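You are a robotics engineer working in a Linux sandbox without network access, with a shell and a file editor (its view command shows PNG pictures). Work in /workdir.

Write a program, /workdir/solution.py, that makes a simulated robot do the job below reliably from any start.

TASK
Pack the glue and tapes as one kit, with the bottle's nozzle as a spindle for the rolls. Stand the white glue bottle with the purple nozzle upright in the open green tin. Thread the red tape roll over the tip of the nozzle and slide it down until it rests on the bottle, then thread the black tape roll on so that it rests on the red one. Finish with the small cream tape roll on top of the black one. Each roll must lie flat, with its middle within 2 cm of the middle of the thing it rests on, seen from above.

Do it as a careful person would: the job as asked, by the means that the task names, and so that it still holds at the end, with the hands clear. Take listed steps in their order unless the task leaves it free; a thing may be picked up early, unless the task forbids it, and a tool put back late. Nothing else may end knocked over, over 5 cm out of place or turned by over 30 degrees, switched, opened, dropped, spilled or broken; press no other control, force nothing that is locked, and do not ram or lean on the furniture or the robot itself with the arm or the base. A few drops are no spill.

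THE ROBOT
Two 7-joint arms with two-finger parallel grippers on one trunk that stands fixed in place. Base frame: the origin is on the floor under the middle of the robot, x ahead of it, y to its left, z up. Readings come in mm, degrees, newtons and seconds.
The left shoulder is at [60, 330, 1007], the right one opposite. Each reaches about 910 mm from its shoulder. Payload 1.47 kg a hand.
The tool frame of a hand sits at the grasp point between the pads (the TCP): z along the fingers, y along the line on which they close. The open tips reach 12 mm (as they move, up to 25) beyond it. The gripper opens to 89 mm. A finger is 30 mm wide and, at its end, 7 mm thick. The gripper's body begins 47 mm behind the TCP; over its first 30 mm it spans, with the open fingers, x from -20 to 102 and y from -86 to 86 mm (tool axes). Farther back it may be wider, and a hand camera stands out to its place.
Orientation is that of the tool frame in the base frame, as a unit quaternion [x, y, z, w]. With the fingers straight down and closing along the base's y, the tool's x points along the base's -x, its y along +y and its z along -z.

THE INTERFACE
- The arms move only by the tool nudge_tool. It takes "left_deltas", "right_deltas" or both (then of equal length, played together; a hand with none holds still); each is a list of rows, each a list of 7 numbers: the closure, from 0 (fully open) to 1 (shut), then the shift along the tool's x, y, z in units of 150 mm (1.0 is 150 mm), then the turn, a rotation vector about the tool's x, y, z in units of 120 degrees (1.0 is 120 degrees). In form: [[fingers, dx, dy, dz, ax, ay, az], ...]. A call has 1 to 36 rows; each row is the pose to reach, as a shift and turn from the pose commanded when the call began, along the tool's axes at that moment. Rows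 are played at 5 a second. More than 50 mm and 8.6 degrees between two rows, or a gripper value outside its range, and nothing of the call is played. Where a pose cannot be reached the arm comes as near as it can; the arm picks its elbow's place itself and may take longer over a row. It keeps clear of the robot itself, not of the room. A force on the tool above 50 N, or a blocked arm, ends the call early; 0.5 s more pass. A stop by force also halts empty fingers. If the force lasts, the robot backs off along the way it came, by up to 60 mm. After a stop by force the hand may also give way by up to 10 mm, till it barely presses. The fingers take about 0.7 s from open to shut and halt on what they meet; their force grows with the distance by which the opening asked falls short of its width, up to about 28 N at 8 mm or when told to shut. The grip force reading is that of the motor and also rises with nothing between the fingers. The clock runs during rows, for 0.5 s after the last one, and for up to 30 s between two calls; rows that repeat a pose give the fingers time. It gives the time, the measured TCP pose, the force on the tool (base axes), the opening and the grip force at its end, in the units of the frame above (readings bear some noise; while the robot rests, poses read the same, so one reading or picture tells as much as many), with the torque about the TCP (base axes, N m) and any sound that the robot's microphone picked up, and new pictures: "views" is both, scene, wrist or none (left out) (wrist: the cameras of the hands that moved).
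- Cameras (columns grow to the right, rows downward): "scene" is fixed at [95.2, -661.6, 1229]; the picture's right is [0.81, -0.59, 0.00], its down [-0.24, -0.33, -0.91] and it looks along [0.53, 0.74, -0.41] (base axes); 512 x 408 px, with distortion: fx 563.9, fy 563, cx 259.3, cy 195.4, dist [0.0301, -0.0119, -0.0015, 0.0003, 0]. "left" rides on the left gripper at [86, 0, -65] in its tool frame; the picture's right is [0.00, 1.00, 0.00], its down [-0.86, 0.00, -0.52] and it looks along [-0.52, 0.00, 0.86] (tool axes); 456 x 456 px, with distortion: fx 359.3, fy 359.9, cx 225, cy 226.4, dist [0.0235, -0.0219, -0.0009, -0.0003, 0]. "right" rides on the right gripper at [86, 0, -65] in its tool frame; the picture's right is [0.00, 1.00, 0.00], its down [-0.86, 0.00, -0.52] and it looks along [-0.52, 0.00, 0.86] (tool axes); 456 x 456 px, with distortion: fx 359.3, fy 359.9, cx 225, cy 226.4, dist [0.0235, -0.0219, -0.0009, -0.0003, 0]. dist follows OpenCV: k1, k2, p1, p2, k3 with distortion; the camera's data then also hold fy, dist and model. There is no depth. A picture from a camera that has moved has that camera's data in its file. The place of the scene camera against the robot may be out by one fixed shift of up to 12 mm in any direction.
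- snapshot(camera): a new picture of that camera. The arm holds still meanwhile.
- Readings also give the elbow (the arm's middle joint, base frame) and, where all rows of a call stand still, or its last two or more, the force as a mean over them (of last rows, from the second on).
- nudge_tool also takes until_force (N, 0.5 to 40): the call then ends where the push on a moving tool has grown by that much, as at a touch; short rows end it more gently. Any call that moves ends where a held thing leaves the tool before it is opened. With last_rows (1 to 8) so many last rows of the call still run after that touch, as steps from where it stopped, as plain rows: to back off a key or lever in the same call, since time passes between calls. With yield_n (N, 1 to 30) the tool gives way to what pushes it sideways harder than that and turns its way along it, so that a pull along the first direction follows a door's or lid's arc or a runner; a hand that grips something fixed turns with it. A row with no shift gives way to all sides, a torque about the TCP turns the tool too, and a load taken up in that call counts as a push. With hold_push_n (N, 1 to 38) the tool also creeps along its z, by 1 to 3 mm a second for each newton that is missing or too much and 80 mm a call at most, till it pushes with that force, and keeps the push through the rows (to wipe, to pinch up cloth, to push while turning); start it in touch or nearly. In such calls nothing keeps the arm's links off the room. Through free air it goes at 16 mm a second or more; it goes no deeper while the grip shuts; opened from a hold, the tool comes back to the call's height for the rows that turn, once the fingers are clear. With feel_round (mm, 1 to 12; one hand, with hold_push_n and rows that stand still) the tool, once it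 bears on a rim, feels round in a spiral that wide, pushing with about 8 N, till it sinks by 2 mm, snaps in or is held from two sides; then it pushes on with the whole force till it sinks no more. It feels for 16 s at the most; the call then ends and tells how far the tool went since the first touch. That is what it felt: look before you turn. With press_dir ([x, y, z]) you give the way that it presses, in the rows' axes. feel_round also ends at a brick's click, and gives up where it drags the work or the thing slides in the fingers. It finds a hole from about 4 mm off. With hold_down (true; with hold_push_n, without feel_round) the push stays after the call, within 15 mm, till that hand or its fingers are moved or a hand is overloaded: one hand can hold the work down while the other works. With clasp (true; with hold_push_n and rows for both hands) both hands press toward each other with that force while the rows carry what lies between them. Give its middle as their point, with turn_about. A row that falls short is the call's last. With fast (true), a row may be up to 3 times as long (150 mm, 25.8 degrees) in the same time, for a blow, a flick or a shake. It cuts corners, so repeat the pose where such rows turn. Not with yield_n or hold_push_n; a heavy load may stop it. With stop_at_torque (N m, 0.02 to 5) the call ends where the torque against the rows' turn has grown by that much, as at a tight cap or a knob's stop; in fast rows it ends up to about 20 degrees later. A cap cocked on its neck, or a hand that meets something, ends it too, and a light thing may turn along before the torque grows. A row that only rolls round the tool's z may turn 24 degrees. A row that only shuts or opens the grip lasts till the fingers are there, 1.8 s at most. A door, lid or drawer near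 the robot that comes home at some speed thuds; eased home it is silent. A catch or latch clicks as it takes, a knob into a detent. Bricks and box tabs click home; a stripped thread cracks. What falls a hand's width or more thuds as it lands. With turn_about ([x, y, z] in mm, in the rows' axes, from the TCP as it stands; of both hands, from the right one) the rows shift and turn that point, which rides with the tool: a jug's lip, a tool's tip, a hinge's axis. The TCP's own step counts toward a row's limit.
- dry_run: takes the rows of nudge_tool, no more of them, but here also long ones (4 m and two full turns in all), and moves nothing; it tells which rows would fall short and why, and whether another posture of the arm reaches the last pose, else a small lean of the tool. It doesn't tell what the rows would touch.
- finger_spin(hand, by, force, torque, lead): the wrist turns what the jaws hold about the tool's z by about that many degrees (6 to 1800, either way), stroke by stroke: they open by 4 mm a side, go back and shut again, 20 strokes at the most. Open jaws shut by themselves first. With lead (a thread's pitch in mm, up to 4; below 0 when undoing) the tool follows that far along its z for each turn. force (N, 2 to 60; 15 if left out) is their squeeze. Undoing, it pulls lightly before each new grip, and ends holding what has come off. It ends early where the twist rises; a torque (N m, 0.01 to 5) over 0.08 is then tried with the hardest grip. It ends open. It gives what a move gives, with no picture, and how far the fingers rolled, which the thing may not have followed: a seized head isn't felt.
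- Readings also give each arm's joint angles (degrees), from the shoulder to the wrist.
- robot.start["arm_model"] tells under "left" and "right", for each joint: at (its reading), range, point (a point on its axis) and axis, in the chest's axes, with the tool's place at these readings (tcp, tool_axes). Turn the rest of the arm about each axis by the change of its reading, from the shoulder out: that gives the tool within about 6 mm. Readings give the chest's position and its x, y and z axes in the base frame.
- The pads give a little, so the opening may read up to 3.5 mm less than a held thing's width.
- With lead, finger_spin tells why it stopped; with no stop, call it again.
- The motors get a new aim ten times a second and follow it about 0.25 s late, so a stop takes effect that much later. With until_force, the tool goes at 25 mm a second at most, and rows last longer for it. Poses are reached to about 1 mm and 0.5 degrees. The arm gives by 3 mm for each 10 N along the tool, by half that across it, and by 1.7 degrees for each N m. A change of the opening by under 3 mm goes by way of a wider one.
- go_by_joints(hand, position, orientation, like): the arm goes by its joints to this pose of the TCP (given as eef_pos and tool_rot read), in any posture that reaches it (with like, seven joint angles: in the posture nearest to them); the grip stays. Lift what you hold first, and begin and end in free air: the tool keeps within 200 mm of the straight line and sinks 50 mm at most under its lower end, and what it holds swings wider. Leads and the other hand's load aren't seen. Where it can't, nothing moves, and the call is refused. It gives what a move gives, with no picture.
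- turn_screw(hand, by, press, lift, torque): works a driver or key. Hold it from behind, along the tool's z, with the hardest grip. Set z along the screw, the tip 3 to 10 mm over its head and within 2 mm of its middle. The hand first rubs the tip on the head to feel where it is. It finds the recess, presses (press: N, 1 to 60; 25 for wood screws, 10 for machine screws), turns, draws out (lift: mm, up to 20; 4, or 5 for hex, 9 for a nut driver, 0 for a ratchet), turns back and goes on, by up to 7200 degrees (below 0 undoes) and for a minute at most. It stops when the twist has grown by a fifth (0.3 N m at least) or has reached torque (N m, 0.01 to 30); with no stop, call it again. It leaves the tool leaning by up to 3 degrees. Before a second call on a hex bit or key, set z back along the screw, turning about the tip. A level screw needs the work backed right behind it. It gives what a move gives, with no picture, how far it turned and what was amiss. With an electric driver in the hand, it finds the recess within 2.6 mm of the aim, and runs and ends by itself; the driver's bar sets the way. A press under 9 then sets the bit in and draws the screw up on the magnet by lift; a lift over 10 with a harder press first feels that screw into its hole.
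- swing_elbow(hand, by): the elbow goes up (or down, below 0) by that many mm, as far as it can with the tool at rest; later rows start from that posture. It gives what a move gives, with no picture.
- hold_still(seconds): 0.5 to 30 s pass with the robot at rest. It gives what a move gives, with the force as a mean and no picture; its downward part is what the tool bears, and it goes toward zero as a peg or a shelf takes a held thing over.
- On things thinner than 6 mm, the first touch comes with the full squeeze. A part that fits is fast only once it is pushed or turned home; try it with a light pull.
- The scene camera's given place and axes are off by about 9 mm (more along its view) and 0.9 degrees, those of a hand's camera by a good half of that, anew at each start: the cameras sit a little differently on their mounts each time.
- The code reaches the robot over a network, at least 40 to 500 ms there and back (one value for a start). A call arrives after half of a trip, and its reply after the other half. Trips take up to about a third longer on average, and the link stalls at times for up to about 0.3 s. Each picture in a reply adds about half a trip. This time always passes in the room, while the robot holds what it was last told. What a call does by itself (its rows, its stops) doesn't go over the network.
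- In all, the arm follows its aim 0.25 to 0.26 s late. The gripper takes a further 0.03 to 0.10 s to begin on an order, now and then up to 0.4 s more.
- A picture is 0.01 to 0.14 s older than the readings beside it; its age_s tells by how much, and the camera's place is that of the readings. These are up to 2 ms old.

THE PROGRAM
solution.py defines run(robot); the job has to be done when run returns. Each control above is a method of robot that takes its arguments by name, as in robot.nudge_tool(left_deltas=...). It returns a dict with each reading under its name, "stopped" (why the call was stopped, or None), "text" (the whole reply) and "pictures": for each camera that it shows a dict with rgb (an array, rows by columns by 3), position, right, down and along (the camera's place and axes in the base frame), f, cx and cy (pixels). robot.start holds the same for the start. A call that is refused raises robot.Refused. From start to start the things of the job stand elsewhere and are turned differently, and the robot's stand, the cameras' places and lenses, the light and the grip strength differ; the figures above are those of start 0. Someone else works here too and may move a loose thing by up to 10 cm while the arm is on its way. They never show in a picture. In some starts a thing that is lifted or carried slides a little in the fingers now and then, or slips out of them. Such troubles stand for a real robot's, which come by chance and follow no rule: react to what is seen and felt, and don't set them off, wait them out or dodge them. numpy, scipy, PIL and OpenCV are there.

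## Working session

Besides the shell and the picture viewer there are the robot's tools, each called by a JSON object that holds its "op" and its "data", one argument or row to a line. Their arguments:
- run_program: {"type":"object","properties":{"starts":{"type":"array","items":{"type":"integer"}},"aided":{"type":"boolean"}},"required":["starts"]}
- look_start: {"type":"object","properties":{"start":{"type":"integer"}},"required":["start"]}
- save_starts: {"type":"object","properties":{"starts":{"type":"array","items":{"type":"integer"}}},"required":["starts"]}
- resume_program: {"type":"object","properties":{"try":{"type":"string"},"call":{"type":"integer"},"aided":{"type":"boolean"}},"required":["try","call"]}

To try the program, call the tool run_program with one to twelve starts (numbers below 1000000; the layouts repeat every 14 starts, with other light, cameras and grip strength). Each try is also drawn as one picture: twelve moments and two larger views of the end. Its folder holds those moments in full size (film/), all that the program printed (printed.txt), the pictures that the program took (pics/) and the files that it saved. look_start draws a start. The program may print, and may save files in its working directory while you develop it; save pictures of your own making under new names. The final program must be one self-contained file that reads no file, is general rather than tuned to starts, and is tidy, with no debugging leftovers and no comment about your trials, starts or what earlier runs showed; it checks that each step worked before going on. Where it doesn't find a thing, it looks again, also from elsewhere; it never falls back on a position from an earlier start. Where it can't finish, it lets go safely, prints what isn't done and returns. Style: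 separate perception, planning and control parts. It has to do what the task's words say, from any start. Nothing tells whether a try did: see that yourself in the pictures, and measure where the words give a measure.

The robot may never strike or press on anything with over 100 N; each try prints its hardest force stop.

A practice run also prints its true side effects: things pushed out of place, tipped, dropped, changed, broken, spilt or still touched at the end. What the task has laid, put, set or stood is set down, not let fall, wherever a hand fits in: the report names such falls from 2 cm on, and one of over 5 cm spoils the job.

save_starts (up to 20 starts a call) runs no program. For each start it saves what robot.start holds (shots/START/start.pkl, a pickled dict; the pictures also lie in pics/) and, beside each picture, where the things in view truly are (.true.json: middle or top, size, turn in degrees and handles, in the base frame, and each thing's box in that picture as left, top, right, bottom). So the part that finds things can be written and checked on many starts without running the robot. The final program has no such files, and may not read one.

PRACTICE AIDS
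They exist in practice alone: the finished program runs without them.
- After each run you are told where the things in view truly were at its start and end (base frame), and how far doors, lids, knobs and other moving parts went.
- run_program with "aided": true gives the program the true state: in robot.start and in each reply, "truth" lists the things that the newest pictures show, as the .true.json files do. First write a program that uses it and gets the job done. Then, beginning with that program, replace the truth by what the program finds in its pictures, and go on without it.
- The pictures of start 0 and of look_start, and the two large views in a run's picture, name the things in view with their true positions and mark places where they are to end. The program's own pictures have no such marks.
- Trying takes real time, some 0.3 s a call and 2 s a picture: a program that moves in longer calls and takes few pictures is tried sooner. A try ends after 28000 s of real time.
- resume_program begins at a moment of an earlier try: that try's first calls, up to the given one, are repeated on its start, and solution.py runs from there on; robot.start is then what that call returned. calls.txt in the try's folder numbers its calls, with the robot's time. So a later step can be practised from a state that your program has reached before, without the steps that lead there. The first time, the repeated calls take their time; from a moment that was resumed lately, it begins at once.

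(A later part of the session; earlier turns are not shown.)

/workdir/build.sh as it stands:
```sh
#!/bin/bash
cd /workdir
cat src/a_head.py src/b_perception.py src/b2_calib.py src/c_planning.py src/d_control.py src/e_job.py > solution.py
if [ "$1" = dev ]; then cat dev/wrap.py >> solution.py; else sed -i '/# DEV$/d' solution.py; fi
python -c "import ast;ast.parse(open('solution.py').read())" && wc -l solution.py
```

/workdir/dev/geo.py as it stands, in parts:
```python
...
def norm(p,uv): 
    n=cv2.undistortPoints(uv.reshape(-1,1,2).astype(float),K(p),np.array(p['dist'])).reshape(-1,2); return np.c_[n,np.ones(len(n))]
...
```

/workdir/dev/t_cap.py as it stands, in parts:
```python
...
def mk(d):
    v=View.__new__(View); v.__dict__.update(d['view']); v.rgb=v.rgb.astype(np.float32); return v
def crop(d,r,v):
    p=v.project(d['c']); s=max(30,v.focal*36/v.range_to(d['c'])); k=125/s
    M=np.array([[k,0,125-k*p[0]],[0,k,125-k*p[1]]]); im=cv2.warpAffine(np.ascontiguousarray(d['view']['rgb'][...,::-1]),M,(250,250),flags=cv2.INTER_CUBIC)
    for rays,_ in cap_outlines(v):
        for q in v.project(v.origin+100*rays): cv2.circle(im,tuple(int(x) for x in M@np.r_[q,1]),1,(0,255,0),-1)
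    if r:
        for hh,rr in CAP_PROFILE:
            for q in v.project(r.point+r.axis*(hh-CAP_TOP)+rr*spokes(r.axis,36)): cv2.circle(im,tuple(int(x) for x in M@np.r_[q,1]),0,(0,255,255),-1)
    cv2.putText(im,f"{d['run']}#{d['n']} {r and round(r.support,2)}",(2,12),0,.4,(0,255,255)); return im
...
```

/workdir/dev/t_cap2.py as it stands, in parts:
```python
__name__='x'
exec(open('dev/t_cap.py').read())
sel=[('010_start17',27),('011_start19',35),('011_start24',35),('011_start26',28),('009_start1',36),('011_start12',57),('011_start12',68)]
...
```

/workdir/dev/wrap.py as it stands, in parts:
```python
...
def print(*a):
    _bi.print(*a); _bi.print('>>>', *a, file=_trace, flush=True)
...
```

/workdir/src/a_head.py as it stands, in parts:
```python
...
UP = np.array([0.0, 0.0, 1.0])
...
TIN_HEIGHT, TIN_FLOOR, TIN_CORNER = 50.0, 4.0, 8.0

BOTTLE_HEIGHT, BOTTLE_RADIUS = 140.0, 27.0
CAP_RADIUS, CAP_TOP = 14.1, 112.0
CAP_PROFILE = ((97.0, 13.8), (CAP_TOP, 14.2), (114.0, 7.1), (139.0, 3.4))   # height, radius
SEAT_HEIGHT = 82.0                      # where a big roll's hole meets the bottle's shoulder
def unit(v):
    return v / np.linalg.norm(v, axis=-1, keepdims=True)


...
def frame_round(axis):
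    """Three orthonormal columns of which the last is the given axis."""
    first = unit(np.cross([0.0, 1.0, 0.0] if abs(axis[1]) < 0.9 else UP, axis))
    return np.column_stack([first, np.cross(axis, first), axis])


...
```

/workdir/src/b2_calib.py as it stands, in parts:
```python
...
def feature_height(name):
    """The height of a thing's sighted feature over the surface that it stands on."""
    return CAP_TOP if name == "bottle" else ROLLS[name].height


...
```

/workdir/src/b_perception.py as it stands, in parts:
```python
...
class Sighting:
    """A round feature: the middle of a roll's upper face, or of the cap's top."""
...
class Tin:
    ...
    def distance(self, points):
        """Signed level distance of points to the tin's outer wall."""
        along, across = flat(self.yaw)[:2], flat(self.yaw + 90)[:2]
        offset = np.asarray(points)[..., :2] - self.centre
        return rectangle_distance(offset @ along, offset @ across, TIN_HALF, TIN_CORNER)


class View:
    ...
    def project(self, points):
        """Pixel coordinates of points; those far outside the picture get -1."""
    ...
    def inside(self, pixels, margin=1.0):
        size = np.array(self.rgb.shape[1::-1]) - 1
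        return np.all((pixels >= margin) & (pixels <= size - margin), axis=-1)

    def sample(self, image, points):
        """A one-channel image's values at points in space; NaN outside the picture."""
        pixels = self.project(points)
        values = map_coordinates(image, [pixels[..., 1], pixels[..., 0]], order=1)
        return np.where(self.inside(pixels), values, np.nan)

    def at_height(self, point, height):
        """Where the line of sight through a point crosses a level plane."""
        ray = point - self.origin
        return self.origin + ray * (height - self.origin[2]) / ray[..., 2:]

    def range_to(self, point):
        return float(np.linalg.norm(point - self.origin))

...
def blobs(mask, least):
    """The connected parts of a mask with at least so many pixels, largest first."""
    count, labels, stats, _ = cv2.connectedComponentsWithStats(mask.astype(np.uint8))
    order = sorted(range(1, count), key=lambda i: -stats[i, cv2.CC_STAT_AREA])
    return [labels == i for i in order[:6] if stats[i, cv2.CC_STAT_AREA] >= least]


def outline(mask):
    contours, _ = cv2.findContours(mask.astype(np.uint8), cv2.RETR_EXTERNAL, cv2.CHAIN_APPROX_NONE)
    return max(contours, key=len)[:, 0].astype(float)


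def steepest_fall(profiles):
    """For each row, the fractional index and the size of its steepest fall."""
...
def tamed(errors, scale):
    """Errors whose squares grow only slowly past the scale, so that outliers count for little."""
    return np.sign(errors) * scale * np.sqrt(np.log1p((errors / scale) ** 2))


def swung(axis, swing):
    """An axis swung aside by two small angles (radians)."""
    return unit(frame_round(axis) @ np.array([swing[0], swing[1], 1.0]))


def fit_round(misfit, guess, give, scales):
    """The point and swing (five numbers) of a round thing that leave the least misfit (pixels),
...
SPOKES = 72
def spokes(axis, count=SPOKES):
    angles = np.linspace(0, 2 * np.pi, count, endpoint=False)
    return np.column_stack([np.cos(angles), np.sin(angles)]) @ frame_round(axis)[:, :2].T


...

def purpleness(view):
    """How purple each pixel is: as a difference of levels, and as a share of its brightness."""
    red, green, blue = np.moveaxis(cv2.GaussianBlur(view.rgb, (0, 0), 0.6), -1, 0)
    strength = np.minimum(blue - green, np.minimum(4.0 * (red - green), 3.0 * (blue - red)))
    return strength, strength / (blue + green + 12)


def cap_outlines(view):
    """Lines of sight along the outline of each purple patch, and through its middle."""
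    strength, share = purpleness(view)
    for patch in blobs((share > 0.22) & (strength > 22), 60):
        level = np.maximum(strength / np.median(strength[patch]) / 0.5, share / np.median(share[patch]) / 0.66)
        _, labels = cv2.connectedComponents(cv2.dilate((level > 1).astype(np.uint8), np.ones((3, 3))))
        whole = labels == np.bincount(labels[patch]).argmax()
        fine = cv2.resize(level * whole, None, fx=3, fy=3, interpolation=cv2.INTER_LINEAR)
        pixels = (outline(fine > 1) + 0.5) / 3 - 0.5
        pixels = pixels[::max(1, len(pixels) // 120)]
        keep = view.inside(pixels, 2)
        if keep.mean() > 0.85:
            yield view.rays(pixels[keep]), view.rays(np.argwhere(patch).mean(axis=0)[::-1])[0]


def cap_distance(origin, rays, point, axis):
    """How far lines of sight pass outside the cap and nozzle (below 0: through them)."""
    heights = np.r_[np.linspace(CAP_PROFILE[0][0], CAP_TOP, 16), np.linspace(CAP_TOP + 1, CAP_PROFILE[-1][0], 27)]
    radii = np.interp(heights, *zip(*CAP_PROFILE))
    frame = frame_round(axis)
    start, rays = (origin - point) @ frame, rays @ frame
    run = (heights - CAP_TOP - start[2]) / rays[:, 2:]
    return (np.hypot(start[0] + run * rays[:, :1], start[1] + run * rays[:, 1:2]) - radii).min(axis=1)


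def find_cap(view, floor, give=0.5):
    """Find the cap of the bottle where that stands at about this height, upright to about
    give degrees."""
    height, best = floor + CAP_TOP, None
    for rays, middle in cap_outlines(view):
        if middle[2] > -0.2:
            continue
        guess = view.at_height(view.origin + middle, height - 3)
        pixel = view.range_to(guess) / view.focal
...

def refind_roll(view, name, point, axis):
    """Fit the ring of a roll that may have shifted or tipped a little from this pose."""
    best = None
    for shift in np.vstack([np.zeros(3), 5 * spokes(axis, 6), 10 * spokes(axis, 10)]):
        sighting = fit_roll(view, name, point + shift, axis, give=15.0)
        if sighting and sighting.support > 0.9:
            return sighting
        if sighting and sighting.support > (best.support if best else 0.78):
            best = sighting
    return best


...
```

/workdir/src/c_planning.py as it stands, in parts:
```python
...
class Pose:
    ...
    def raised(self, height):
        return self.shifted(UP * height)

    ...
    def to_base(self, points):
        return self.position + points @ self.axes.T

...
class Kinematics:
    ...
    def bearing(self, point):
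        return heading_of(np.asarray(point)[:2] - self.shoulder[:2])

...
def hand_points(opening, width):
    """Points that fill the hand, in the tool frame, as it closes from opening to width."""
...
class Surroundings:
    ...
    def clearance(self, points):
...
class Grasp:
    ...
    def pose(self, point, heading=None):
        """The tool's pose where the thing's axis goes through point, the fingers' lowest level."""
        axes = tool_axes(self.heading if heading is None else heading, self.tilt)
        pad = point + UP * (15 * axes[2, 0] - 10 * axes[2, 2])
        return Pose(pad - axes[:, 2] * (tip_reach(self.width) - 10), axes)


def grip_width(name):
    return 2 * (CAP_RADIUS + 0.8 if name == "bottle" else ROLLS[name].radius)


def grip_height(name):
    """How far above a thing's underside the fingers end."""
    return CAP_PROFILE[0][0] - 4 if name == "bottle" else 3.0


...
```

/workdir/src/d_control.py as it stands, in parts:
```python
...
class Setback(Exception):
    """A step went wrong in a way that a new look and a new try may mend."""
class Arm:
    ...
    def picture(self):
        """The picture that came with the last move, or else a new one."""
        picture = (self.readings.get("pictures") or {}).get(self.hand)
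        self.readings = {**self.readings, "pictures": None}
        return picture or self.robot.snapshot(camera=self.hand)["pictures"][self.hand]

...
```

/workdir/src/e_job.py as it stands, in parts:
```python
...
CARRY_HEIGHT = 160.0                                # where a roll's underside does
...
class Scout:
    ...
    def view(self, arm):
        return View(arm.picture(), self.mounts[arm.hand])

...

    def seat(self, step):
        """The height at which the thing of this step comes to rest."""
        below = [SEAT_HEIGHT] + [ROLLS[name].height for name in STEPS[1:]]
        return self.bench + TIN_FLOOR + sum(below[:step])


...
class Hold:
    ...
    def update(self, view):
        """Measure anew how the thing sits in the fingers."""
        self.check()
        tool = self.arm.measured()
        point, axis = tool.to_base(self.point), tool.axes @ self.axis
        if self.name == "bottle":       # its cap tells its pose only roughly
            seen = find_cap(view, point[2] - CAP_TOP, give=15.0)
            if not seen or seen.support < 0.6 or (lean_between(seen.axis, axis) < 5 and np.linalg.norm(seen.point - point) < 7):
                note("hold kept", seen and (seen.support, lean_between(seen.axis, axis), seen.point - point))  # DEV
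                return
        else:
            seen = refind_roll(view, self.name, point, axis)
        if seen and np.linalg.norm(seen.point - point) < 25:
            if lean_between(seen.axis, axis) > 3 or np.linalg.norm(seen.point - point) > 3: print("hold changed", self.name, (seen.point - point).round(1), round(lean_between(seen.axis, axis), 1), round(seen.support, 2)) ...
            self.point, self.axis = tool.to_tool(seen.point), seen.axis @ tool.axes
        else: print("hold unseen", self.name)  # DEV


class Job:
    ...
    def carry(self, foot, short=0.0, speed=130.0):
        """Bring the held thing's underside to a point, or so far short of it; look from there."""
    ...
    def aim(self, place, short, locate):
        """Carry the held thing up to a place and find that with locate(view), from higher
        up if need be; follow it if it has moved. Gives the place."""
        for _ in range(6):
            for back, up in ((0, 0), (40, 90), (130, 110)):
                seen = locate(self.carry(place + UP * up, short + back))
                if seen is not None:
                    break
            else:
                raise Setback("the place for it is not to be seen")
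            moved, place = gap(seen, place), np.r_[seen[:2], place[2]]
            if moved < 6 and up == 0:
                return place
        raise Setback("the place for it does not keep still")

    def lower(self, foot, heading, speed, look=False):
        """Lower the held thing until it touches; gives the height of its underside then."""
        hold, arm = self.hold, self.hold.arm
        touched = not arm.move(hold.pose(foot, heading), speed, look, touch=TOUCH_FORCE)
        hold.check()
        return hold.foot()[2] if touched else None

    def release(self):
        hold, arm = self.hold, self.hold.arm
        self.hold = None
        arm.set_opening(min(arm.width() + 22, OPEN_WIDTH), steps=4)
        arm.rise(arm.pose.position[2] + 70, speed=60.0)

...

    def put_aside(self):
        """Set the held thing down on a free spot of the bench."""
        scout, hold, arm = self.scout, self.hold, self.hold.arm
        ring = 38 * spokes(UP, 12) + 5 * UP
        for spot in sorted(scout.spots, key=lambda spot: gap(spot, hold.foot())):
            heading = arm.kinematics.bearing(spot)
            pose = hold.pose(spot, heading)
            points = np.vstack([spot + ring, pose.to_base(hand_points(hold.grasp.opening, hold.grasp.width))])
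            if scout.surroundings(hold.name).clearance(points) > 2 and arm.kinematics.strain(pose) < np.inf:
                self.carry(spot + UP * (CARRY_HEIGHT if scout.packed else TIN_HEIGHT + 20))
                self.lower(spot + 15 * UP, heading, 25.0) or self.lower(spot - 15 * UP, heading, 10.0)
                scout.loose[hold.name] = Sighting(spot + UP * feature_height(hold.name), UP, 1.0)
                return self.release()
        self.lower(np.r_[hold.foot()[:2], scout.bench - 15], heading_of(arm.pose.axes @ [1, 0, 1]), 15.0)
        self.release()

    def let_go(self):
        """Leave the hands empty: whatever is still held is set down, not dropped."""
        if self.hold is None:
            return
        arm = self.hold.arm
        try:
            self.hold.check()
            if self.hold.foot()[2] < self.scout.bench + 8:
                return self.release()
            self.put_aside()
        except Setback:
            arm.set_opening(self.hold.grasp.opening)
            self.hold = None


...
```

View /workdir/viz/a.png

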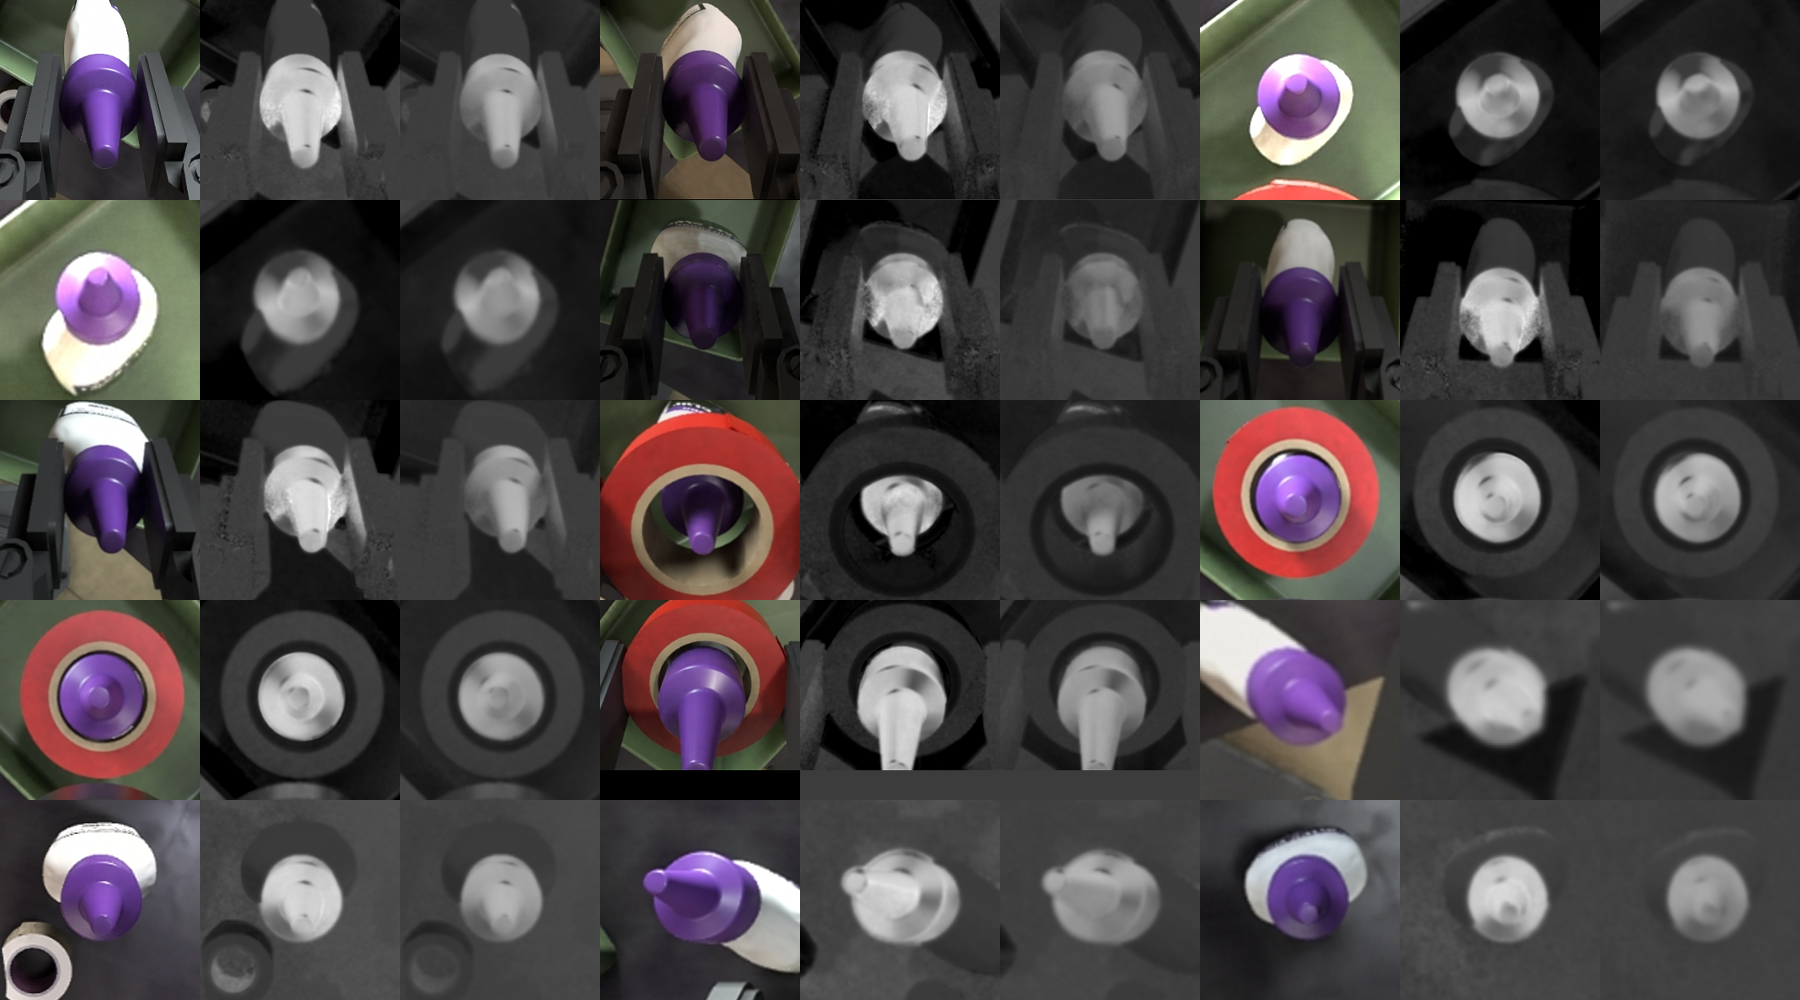

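```bash
cd /workdir; cp -r src src_v1; python - <<'E'
s=open('src/b_perception.py').read()
a=s.index('def purpleness(view):'); b=s.index('def refind_roll(')
new='''def purpleness(view):
    """How far blue exceeds green in each pixel, whatever its brightness; and where it is purple."""
    red, green, blue = np.moveaxis(cv2.GaussianBlur(view.rgb, (0, 0), 0.7) + 6.0, -1, 0)
    level = np.log(blue / green)
    return level, (level > 0.35) & (np.log(red / green) > 0.2 * level) & (red < 1.15 * blue)


def cap_distance(origin, rays, point, axis):
    """How far lines of sight pass outside the cap and nozzle (below 0: through them)."""
    heights = np.r_[np.linspace(CAP_PROFILE[0][0], CAP_TOP, 16), np.linspace(CAP_TOP + 1, CAP_PROFILE[-1][0], 27)]
    radii = np.interp(heights, *zip(*CAP_PROFILE))
    frame = frame_round(axis)
    start, rays = (origin - point) @ frame, rays @ frame
    run = (heights - CAP_TOP - start[2]) / rays[:, 2:]
    return (np.hypot(start[0] + run * rays[:, :1], start[1] + run * rays[:, 1:2]) - radii).min(axis=1)


def cap_edges(view, level, point, axis, span):
    """Lines of sight to the purple's edge within span (pixels) of the cap's outline in this pose."""
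    rings = [view.project(point + axis * (height - CAP_TOP) + radius * spokes(axis)) for height, radius in CAP_PROFILE]
    shape = np.zeros(2 * np.array(level.shape), np.uint8)
    for pair in zip(rings, rings[1:]):
        cv2.fillConvexPoly(shape, cv2.convexHull(np.round(2 * np.vstack(pair)).astype(np.int32)), 1)
    if shape.sum() < 200:
        return np.empty((0, 3))
    line = gaussian_filter1d(outline(shape) / 2, 3.0, axis=0, mode="wrap")
    picks = np.linspace(0, len(line), SPOKES, endpoint=False).astype(int)
    pixels, outward = line[picks], unit(line[picks] - line[picks - 2])[:, ::-1] * [-1, 1]
    offsets = np.linspace(-span, span, 33)
    probes = pixels[:, None] + outward[:, None] * offsets[:, None]
    index, strength = steepest_fall(view.pixel_values(level, probes))
    edge = pixels + outward * np.interp(index, np.arange(len(offsets)), offsets)[:, None]
    clear = strength > max(0.2 * np.percentile(strength, 75), 0.02 * span / 16)
    return view.rays(edge[clear]) if clear.any() else np.empty((0, 3))


def fit_cap(view, level, rays, point, axis, give):
    """Fit the cap to lines of sight along its rough outline, then to its edges."""
    def misfit(x):
        return cap_distance(view.origin, rays, x[:3], swung(axis, x[3:])) * view.focal / view.range_to(x[:3])

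    fit = fit_round(misfit, np.r_[point, 0, 0], give, (5.0, 1.5))
    for span in (6.0, 3.5):
        rays = cap_edges(view, level, fit[:3], swung(axis, fit[3:]), span)
        if len(rays) < SPOKES / 3:
            return None
        fit = fit_round(misfit, fit, give, (0.8,))
    slack = max(1.0, 0.5 * view.focal / view.range_to(fit[:3]))
    return Sighting(fit[:3], swung(axis, fit[3:]), np.sum(np.abs(misfit(fit)) < slack) / SPOKES)


def find_cap(view, floor, give=0.5):
    """Find the cap of the bottle where that stands at about this height, upright to about
    give degrees."""
    height, best = floor + CAP_TOP, None
    level, purple = purpleness(view)
    for patch in blobs(cv2.morphologyEx(purple.astype(np.uint8), cv2.MORPH_OPEN, np.ones((3, 3))), 60):
        pixels = outline(patch)
        middle = view.rays(np.argwhere(patch).mean(axis=0)[::-1])[0]
        if middle[2] > -0.2 or view.inside(pixels, 2).mean() < 0.85:
            continue
        guess = view.at_height(view.origin + middle, height - 3)
        seen = fit_cap(view, level, view.rays(pixels[::1 + len(pixels) // 100]), guess, UP, give)
        if (seen and abs(seen.point[2] - height) < 10 + 0.07 * view.range_to(guess)
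                and seen.support > (best.support if best else 0.6)):
            best = seen
    return best


def nozzle_at(view, point):
    """Whether something purple shows close to where a point of the nozzle should be."""
    points = point + np.linspace(1, 6, 6)[:, None, None] * spokes(UP, 16)
    return bool(np.sum(view.sample(purpleness(view)[1].astype(np.float32), points) > 0.5) >= 6)


'''
s=s[:a]+new+s[b:]
s=s.replace('''    def sample(self, image, points):
        """A one-channel image's values at points in space; NaN outside the picture."""
        pixels = self.project(points)
        values = map_coordinates(image, [pixels[..., 1], pixels[..., 0]], order=1)
        return np.where(self.inside(pixels), values, np.nan)
''','''    def pixel_values(self, image, pixels):
        """A one-channel image's values at pixel coordinates; NaN outside the picture."""
        values = map_coordinates(image, [pixels[..., 1], pixels[..., 0]], order=1)
        return np.where(self.inside(pixels), values, np.nan)

    def sample(self, image, points):
        """A one-channel image's values at points in space."""
        return self.pixel_values(image, self.project(points))
''')
open('src/b_perception.py','w').write(s)
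s=open('dev/t_cap.py').read()
s=s.replace('''    for rays,_ in cap_outlines(v):
        for q in v.project(v.origin+100*rays): cv2''','''    lv,pu=purpleness(v)
    for q in np.argwhere(pu&~cv2.erode(pu.astype(np.uint8),np.ones((3,3))).astype(bool))[::2,::-1]: cv2.circle(im,tuple(int(x) for x in M@np.r_[q,1]),0,(0,0,255),-1)
    for rays in [cap_edges(v,lv,r.point,r.axis,3.5)] if r else []:
        for q in v.project(v.origin+100*rays): cv2''')
open('dev/t_cap.py','w').write(s)
E
python dev/t_cap.py held mid
```

```text
55.24335718154907 473
held 67 69 dz [-0.6  0.5  1.9  3.7 12.6] xy [1.5 2.4 5.6] tilt [0.6 1.2 9.6] sup [62.5 88.9 97.2]
near 35 35 dz [0.6 1.2 2.6 4.3 6.9] xy [1.3 1.7 2.8] tilt [0.9 1.3 1.6] sup [83.3 88.9 95.8]
mid 204 209 dz [-2.3  1.7  5.4  9.2 11.7] xy [1.2 2.4 2.9] tilt [0.9 1.6 2.1] sup [61.1 79.6 91.7]
red 71 99 dz [-1.2  4.   8.2 11.2 15.6] xy [1.1 1.9 2.5] tilt [0.5 1.1 2.4] sup [65.3 73.6 84.7]
far 57 61 dz [-5.3 -0.3  9.7 15.2 19.4] xy [1.4 2.9 5.4] tilt [0.6 1.2 2.3] sup [69.4 82.8 93.1]
```

View /workdir/viz/a.png

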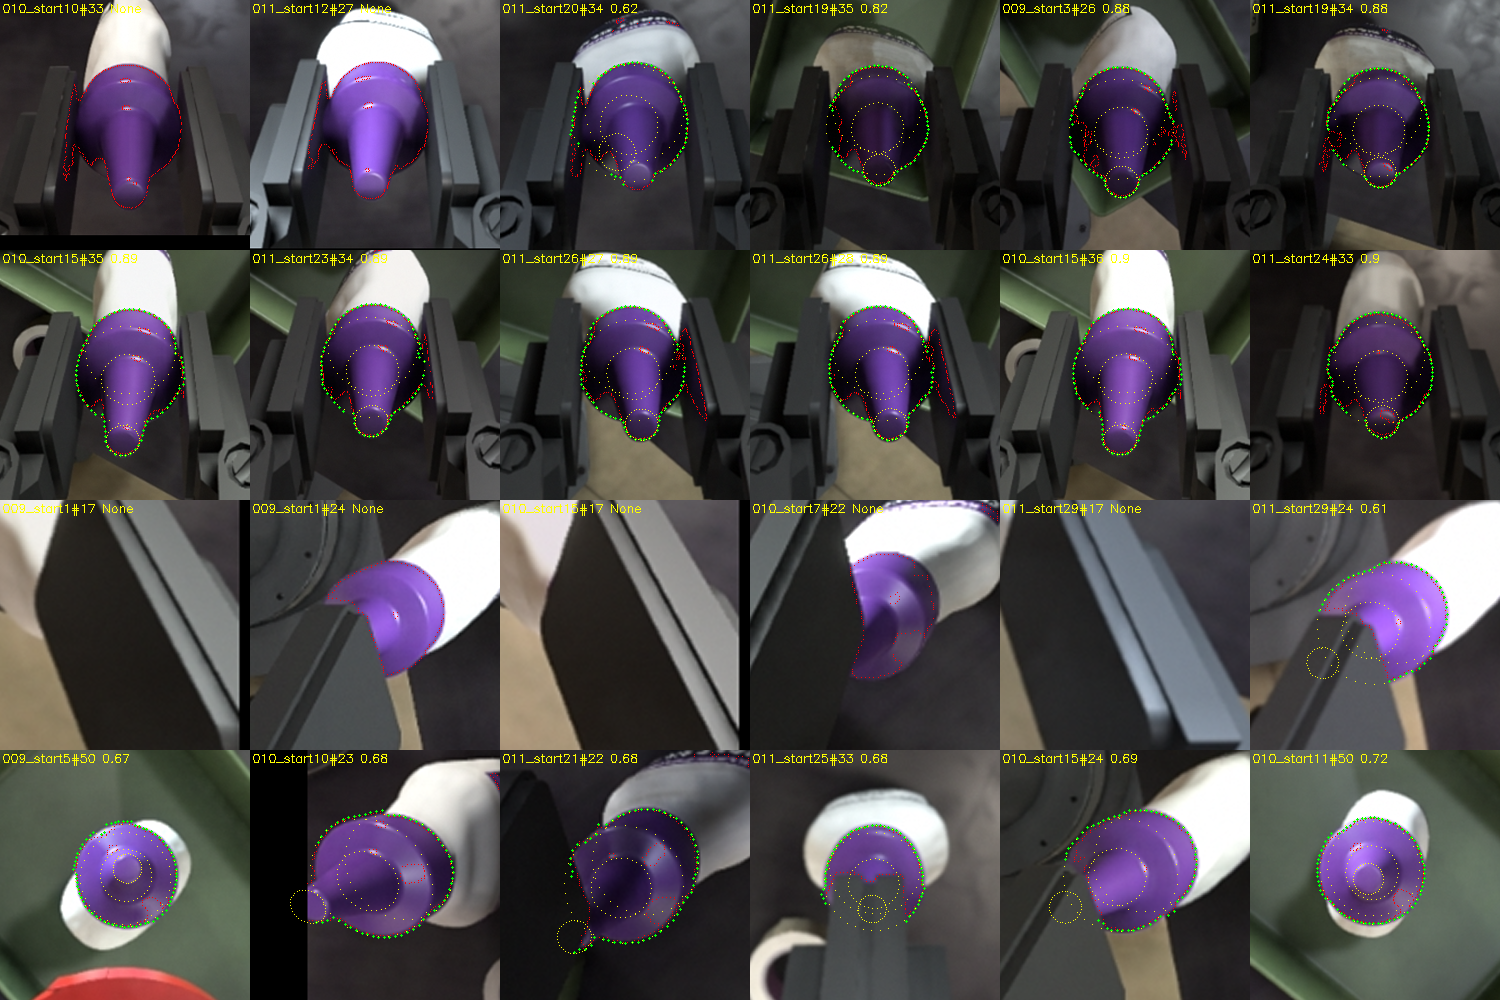

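```bash
cd /workdir; cat > dev/t_prof.py <<'E'
__name__='x'
exec(open('dev/t_cap.py').read())
S=[]
for d in [d for d in D if not d['over'] and d['t']['tilt']==0][::3]:
    v=mk(d); r=find_cap(v,d['fl'],15 if d['held'] else .5)
    if r and r.support>.85 and v.range_to(d['c'])<300:
        S.append((v.origin,cap_edges(v,purpleness(v)[0],r.point,r.axis,3.5),v.at_height(r.point,d['c'][2]),v.focal/v.range_to(r.point),d['held']))
print(len(S))
def dist(o,rays,p,prof,sw):
    hs=np.r_[np.linspace(prof[0][0],prof[1][0],14),np.linspace(prof[1][0],prof[2][0],5),np.linspace(prof[2][0],prof[3][0],24)]; rr=np.interp(hs,*zip(*prof))
    F=frame_round(swung(UP,sw)); st,ry=(o-p)@F,rays@F; run=(hs-CAP_TOP-st[2])/ry[:,2:]
    return (np.hypot(st[0]+run*ry[:,:1],st[1]+run*ry[:,1:2])-rr).min(1)
prof=np.array(CAP_PROFILE); X=[np.zeros(5) for s in S]
for it in range(6):
    for i,(o,rays,p,k,h) in enumerate(S):
        X[i]=least_squares(lambda x:np.r_[tamed(dist(o,rays,p+x[:3],prof,x[3:])*k,.7),x[2]*3,x[3:]*150],X[i],x_scale=[1,1,1,.02,.02],max_nfev=10).x
    f=least_squares(lambda q:np.r_[np.concatenate([tamed(dist(o,rays,p+x[:3],q.reshape(4,2),x[3:])*k,.7) for (o,rays,p,k,h),x in zip(S,X)]),.3*(q-np.ravel(CAP_PROFILE))],prof.ravel(),max_nfev=10)
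    prof=f.x.reshape(4,2); print(prof.round(2).tolist(),f.cost,np.mean([x[2] for x in X]))
E
python dev/t_prof.py
```

```text
79
[[97.5, 14.03], [112.39, 14.39], [114.2, 7.49], [138.98, 3.44]] 754.4137619015328 0.32035392689498216
[[97.69, 14.13], [112.44, 14.46], [114.63, 7.53], [139.07, 3.45]] 640.413739958037 0.14565741257874312
[[97.73, 14.17], [112.45, 14.49], [114.74, 7.54], [139.15, 3.46]] 626.1790628146524 0.06491884997312096
[[97.72, 14.18], [112.45, 14.49], [114.72, 7.55], [139.22, 3.46]] 622.726296020473 0.031070343729589205
[[97.71, 14.19], [112.44, 14.5], [114.67, 7.56], [139.26, 3.46]] 621.3760762265354 0.015341482005043964
[[97.69, 14.2], [112.44, 14.5], [114.62, 7.58], [139.29, 3.46]] 620.7191405115476 0.007271905118623072
```

```bash
cd /workdir; ls runs/011_start22; grep -n -i -B8 -A14 "left the tool\|STOP" runs/011_start22/trace.txt | cut -c1-170 | sed -n 1,10p; grep -n -B7 -A4 "left the" runs/011_start22/trace.txt runs/011_start25/trace.txt | cut -c1-220
```

```text
calls.txt
film
film.png
log.pkl
mounts.pkl
pics
printed.txt
solution.py
trace.txt
39-#35 stand/aim/carry r t132.5 [518, -102, 942] w28.7 Fz-1.2 pic
40-      T glu [522, -100, 886] t0 | ins [495, 66, 759] t0 | ins [642, 119, 759] t0 | pap [582, -308, 760] t0 | bat [532, -96, 775] t0
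41-... hold kept (0.6692913385826772, 1.096832312045043, array([ 0.79942116,  0.96853541, -3.30749941]))
42-#36 stand/aim/carry r t134.1 [528, -97, 942] w28.7 Fz-1.3 pic
43-      T glu [533, -95, 886] t0 | ins [495, 66, 759] t0 | ins [642, 119, 759] t0 | pap [582, -308, 760] t0 | bat [532, -96, 775] t0
44-... hold kept (0.6615384615384615, 1.087912102580186, array([ 1.00812392,  0.79665132, -3.45853789]))
45-#37 stand/lower r t137.4 [528, -97, 888] w28.7 Fz-1.0
46-      T glu [533, -95, 832] t0 | ins [495, 66, 759] t0 | ins [642, 119, 759] t0 | pap [582, -308, 760] t0 | bat [532, -96, 775] t0
47:#38 stand/lower r t139.3 [528, -96, 880] w28.7 Fz-0.9 STOP stopped in row 6 (right hand): the force on the tool changed by as muc
48-      T glu [533, -94, 824] t0 | ins [495, 66, 759] t0 | ins [642, 119, 759] t0 | pap [582, -308, 760] t0 | bat [532, -96, 775] t0
runs/011_start22/trace.txt-93-#70 <module>/pick/set_opening l t209.5 [640, 119, 778] w60.8 Fz0.5
runs/011_start22/trace.txt-94-      T glu [533, -95, 824] t0 | ins [533, -95, 845] t1 | ins [642, 118, 760] t0 | pap [582, -308, 760] t0 | bat [532, -96, 775] t0
runs/011_start22/trace.txt-95-#71 pick l t211.2 [640, 120, 849] w60.8 Fz1.0 pic
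runs/011_start22/trace.txt-96-      T glu [533, -95, 824] t0 | ins [533, -95, 845] t1 | ins [642, 119, 830] t0 | pap [582, -308, 760] t0 | bat [532, -96, 775] t0
runs/011_start22/trace.txt-97->>> hold changed black [-1.7  0.1 -2.8] 0.5 1.0
runs/011_start22/trace.txt-98-#72 aim/carry/rise l t212.8 [639, 120, 941] w60.8 Fz-0.2
runs/011_start22/trace.txt-99-      T glu [533, -95, 824] t0 | ins [533, -95, 845] t1 | ins [641, 119, 922] t0 | pap [582, -308, 760] t0 | bat [532, -96, 775] t0
runs/011_start22/trace.txt:100:#73 thread/aim/carry l t214.9 [532, -6, 939] w0.2 Fz0.3 STOP stopped in row 8 (left hand): the held thing left the tool; the comman heard:thud pic
runs/011_start22/trace.txt-101-      T glu [533, -95, 824] t0 | ins [533, -95, 845] t1 | ins [627, 99, 759] t0 | pap [582, -308, 760] t0 | bat [532, -96, 775] t0
runs/011_start22/trace.txt-102->>> While threading the black roll onto the red one: the black one is not between the fingers.
runs/011_start22/trace.txt-103-#74 <module>/let_go/set_opening l t216.5 [534, -4, 940] w82.7 Fz0.3
runs/011_start22/trace.txt-104-#75 take_turn/lift/rise l t217.4 [534, -4, 941] w82.7 Fz0.1
```

```bash
cd /workdir; python - <<'E'
s=open('src/a_head.py').read()
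s=s.replace('''BOTTLE_HEIGHT, BOTTLE_RADIUS = 140.0, 27.0
CAP_RADIUS, CAP_TOP = 14.1, 112.0
CAP_PROFILE = ((97.0, 13.8), (CAP_TOP, 14.2), (114.0, 7.1), (139.0, 3.4))   # height, radius''','''BOTTLE_HEIGHT, BOTTLE_RADIUS = 140.0, 27.0
CAP_RADIUS, CAP_TOP = 14.5, 112.0
CAP_PROFILE = ((97.5, 14.2), (CAP_TOP, CAP_RADIUS), (114.5, 7.6), (139.0, 3.5))     # height, radius''')
open('src/a_head.py','w').write(s)
s=open('src/c_planning.py').read()
s=s.replace('CAP_RADIUS + 0.8 if','CAP_RADIUS + 0.4 if').replace('CAP_PROFILE[0][0] - 4 if','CAP_PROFILE[0][0] - 4.5 if')
open('src/c_planning.py','w').write(s)
s=open('src/b_perception.py').read()
a=s.index('def fit_cap('); b=s.index('def nozzle_at(')
new='''def cap_misfit(view, rays, axis):
    """The misfit (pixels) of lines of sight to the cap's outline, as fit_round takes it."""
    return lambda x: cap_distance(view.origin, rays, x[:3], swung(axis, x[3:])) * view.focal / view.range_to(x[:3])


def fit_cap(view, level, point, axis, give, spans=(6.0, 3.5)):
    """Fit the cap to the purple's edges near a guess; its axis may swing by about give degrees."""
    fit = np.r_[point, 0, 0]
    for span in spans:
        rays = cap_edges(view, level, fit[:3], swung(axis, fit[3:]), span)
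        if len(rays) < SPOKES / 3:
            return None
        misfit = cap_misfit(view, rays, axis)
        fit = fit_round(misfit, fit, give, (span / 4,))
    slack = max(1.0, 0.5 * view.focal / view.range_to(fit[:3]))
    return Sighting(fit[:3], swung(axis, fit[3:]), np.sum(np.abs(misfit(fit)) < slack) / SPOKES)


def find_cap(view, floor, give=0.5):
    """Find the cap of the bottle where that stands at about this height, upright to about
    give degrees."""
    height, best = floor + CAP_TOP, None
    level, purple = purpleness(view)
    for patch in blobs(cv2.morphologyEx(purple.astype(np.uint8), cv2.MORPH_OPEN, np.ones((3, 3))), 60):
        pixels = outline(patch)
        middle = view.rays(np.argwhere(patch).mean(axis=0)[::-1])[0]
        if middle[2] > -0.2 or view.inside(pixels, 2).mean() < 0.85:
            continue
        guess = view.at_height(view.origin + middle, height - 3)
        misfit = cap_misfit(view, view.rays(pixels[::1 + len(pixels) // 100]), UP)
        seen = fit_cap(view, level, fit_round(misfit, np.r_[guess, 0, 0], 0.5, (5.0, 1.5))[:3], UP, give)
        if (seen and abs(seen.point[2] - height) < 10 + 0.07 * view.range_to(guess)
                and seen.support > (best.support if best else 0.6)):
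            best = seen
    return best


def refind_cap(view, point, axis):
    """Fit a cap that may have shifted or tipped a little from this pose."""
    level, best = purpleness(view)[0], None
    for swing in [(0, 0), *np.radians(10) * spokes(UP, 6)[:, :2]]:
        seen = fit_cap(view, level, point, swung(axis, swing), 15.0, spans=(16.0, 10.0, 6.0, 3.5))
        if seen and seen.support > 0.87:
            return seen
        if seen and seen.support > (best.support if best else 0.78):
            best = seen
    return best


'''
s=s[:a]+new+s[b:]
open('src/b_perception.py','w').write(s)
s=open('dev/t_cap.py').read()
s=s.replace("r=find_cap(v,d['fl'],15 if d['held'] else .5)\n        lab","r=refind_cap(v,d['c']+[*np.random.uniform(-2,2,2),np.random.uniform(0,7)],swung(UP,np.random.uniform(-.15,.15,2))) if d['held'] else find_cap(v,d['fl'])\n        lab")
open('dev/t_cap.py','w').write(s)
E
python dev/t_cap.py held red
```

```text
70.59157752990723 473
held 69 69 dz [-3.  -1.6 -0.3  1.5  3.1] xy [1.5 2.5 5.7] tilt [0.4 0.8 5. ] sup [80.6 90.3 97.2]
near 35 35 dz [-2.3 -1.1  0.6  2.1  4.5] xy [1.3 1.8 2.8] tilt [0.4 0.8 1. ] sup [84.7 88.1 95.8]
mid 204 209 dz [-7.7 -2.3  1.4  5.5  7.6] xy [1.2 2.4 2.9] tilt [0.9 1.5 2. ] sup [63.9 80.6 91.7]
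red 71 99 dz [-4.   1.9  4.8  7.6 12.3] xy [1.  1.8 2.3] tilt [0.7 1.4 2. ] sup [61.1 75.  84.7]
far 57 61 dz [-11.7  -6.2   4.5  10.7  13.9] xy [1.4 2.9 5.4] tilt [0.5 1.  1.3] sup [69.4 84.2 93.1]
```

View /workdir/viz/a.png

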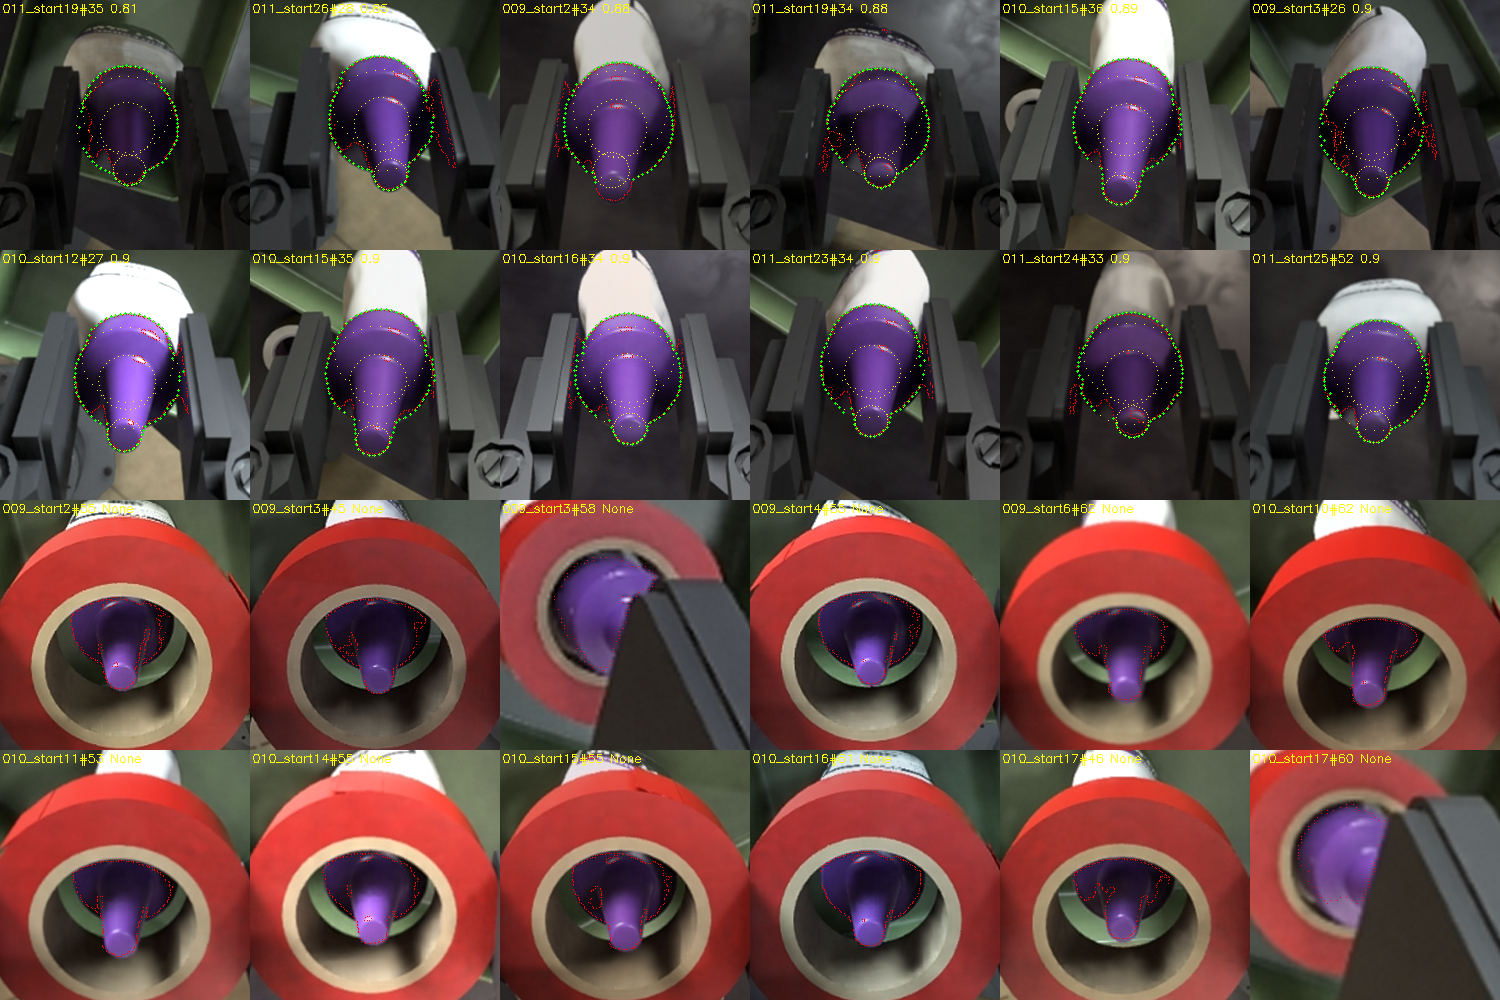

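```bash
cd /workdir; python - <<'E'
s=open('src/b_perception.py').read()
s=s.replace("if seen and seen.support > 0.87:\n            return seen","if seen and seen.support > 0.93:\n            return seen").replace("slack = max(1.0, 0.5 * view.focal","slack = max(1.25, 0.5 * view.focal")
open('src/b_perception.py','w').write(s)
s=open('src/e_job.py').read()
a=s.index('''        if self.name == "bottle":       # its cap'''); b=s.index("        if seen and np.linalg.norm(seen.point - point) < 25:")
s=s[:a]+'''        seen = refind_cap(view, point, axis) if self.name == "bottle" else refind_roll(view, self.name, point, axis)
'''+s[b:]
s=s.replace('''            if moved < 6 and up == 0:
                return place
''','''            if moved < 6:
                if up > 0:
                    self.carry(place, short)
                return place
''')
a=s.index('    def put_aside(self):'); b=s.index('    def let_go(self):')
s=s[:a]+'''    def put_aside(self):
        """Set the held thing down on a free spot of the bench."""
        scout, hold, arm = self.scout, self.hold, self.hold.arm
        height = CARRY_HEIGHT if scout.packed else TIN_HEIGHT + 20
        surroundings = scout.surroundings(hold.name)
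        shape, rim = hand_points(hold.grasp.opening, hold.grasp.width), 38 * spokes(UP, 12) + 5 * UP
        for spot in scout.free_spots():
            heading = arm.kinematics.bearing(spot)
            pose = hold.pose(spot, heading)
            if (surroundings.clearance(np.vstack([spot + rim, pose.to_base(shape)])) > 4
                    and max(map(arm.kinematics.strain, (pose, pose.raised(height)))) < np.inf):
                self.carry(spot + UP * height)
                touch = self.lower(spot + 15 * UP, heading, 25.0) or self.lower(spot - 15 * UP, heading, 10.0)
                if touch is not None and abs(touch - scout.bench) < 8:
                    scout.loose[hold.name] = Sighting(spot + UP * feature_height(hold.name), UP, 1.0)
                    return self.release()
        raise Setback("there is no free spot for it")

'''+s[b:]
s=s.replace('''    def seat(self, step):''','''    def free_spots(self):
        """Places that are surely on the bench: where things stood, then between the things."""
        known = self.spots + [np.r_[s.point[:2], self.bench] for s in self.loose.values()]
        known.append(np.r_[self.tin.centre, self.bench])
        between = [a + share * (b - a) for share in (0.5, 0.25) for a in known for b in known if a is not b]
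        return [spot for spot in self.spots + between if self.tin.distance(spot) > 0]

    def seat(self, step):''')
open('src/e_job.py','w').write(s)
E
./build.sh dev
```

```text
1339 solution.py
```

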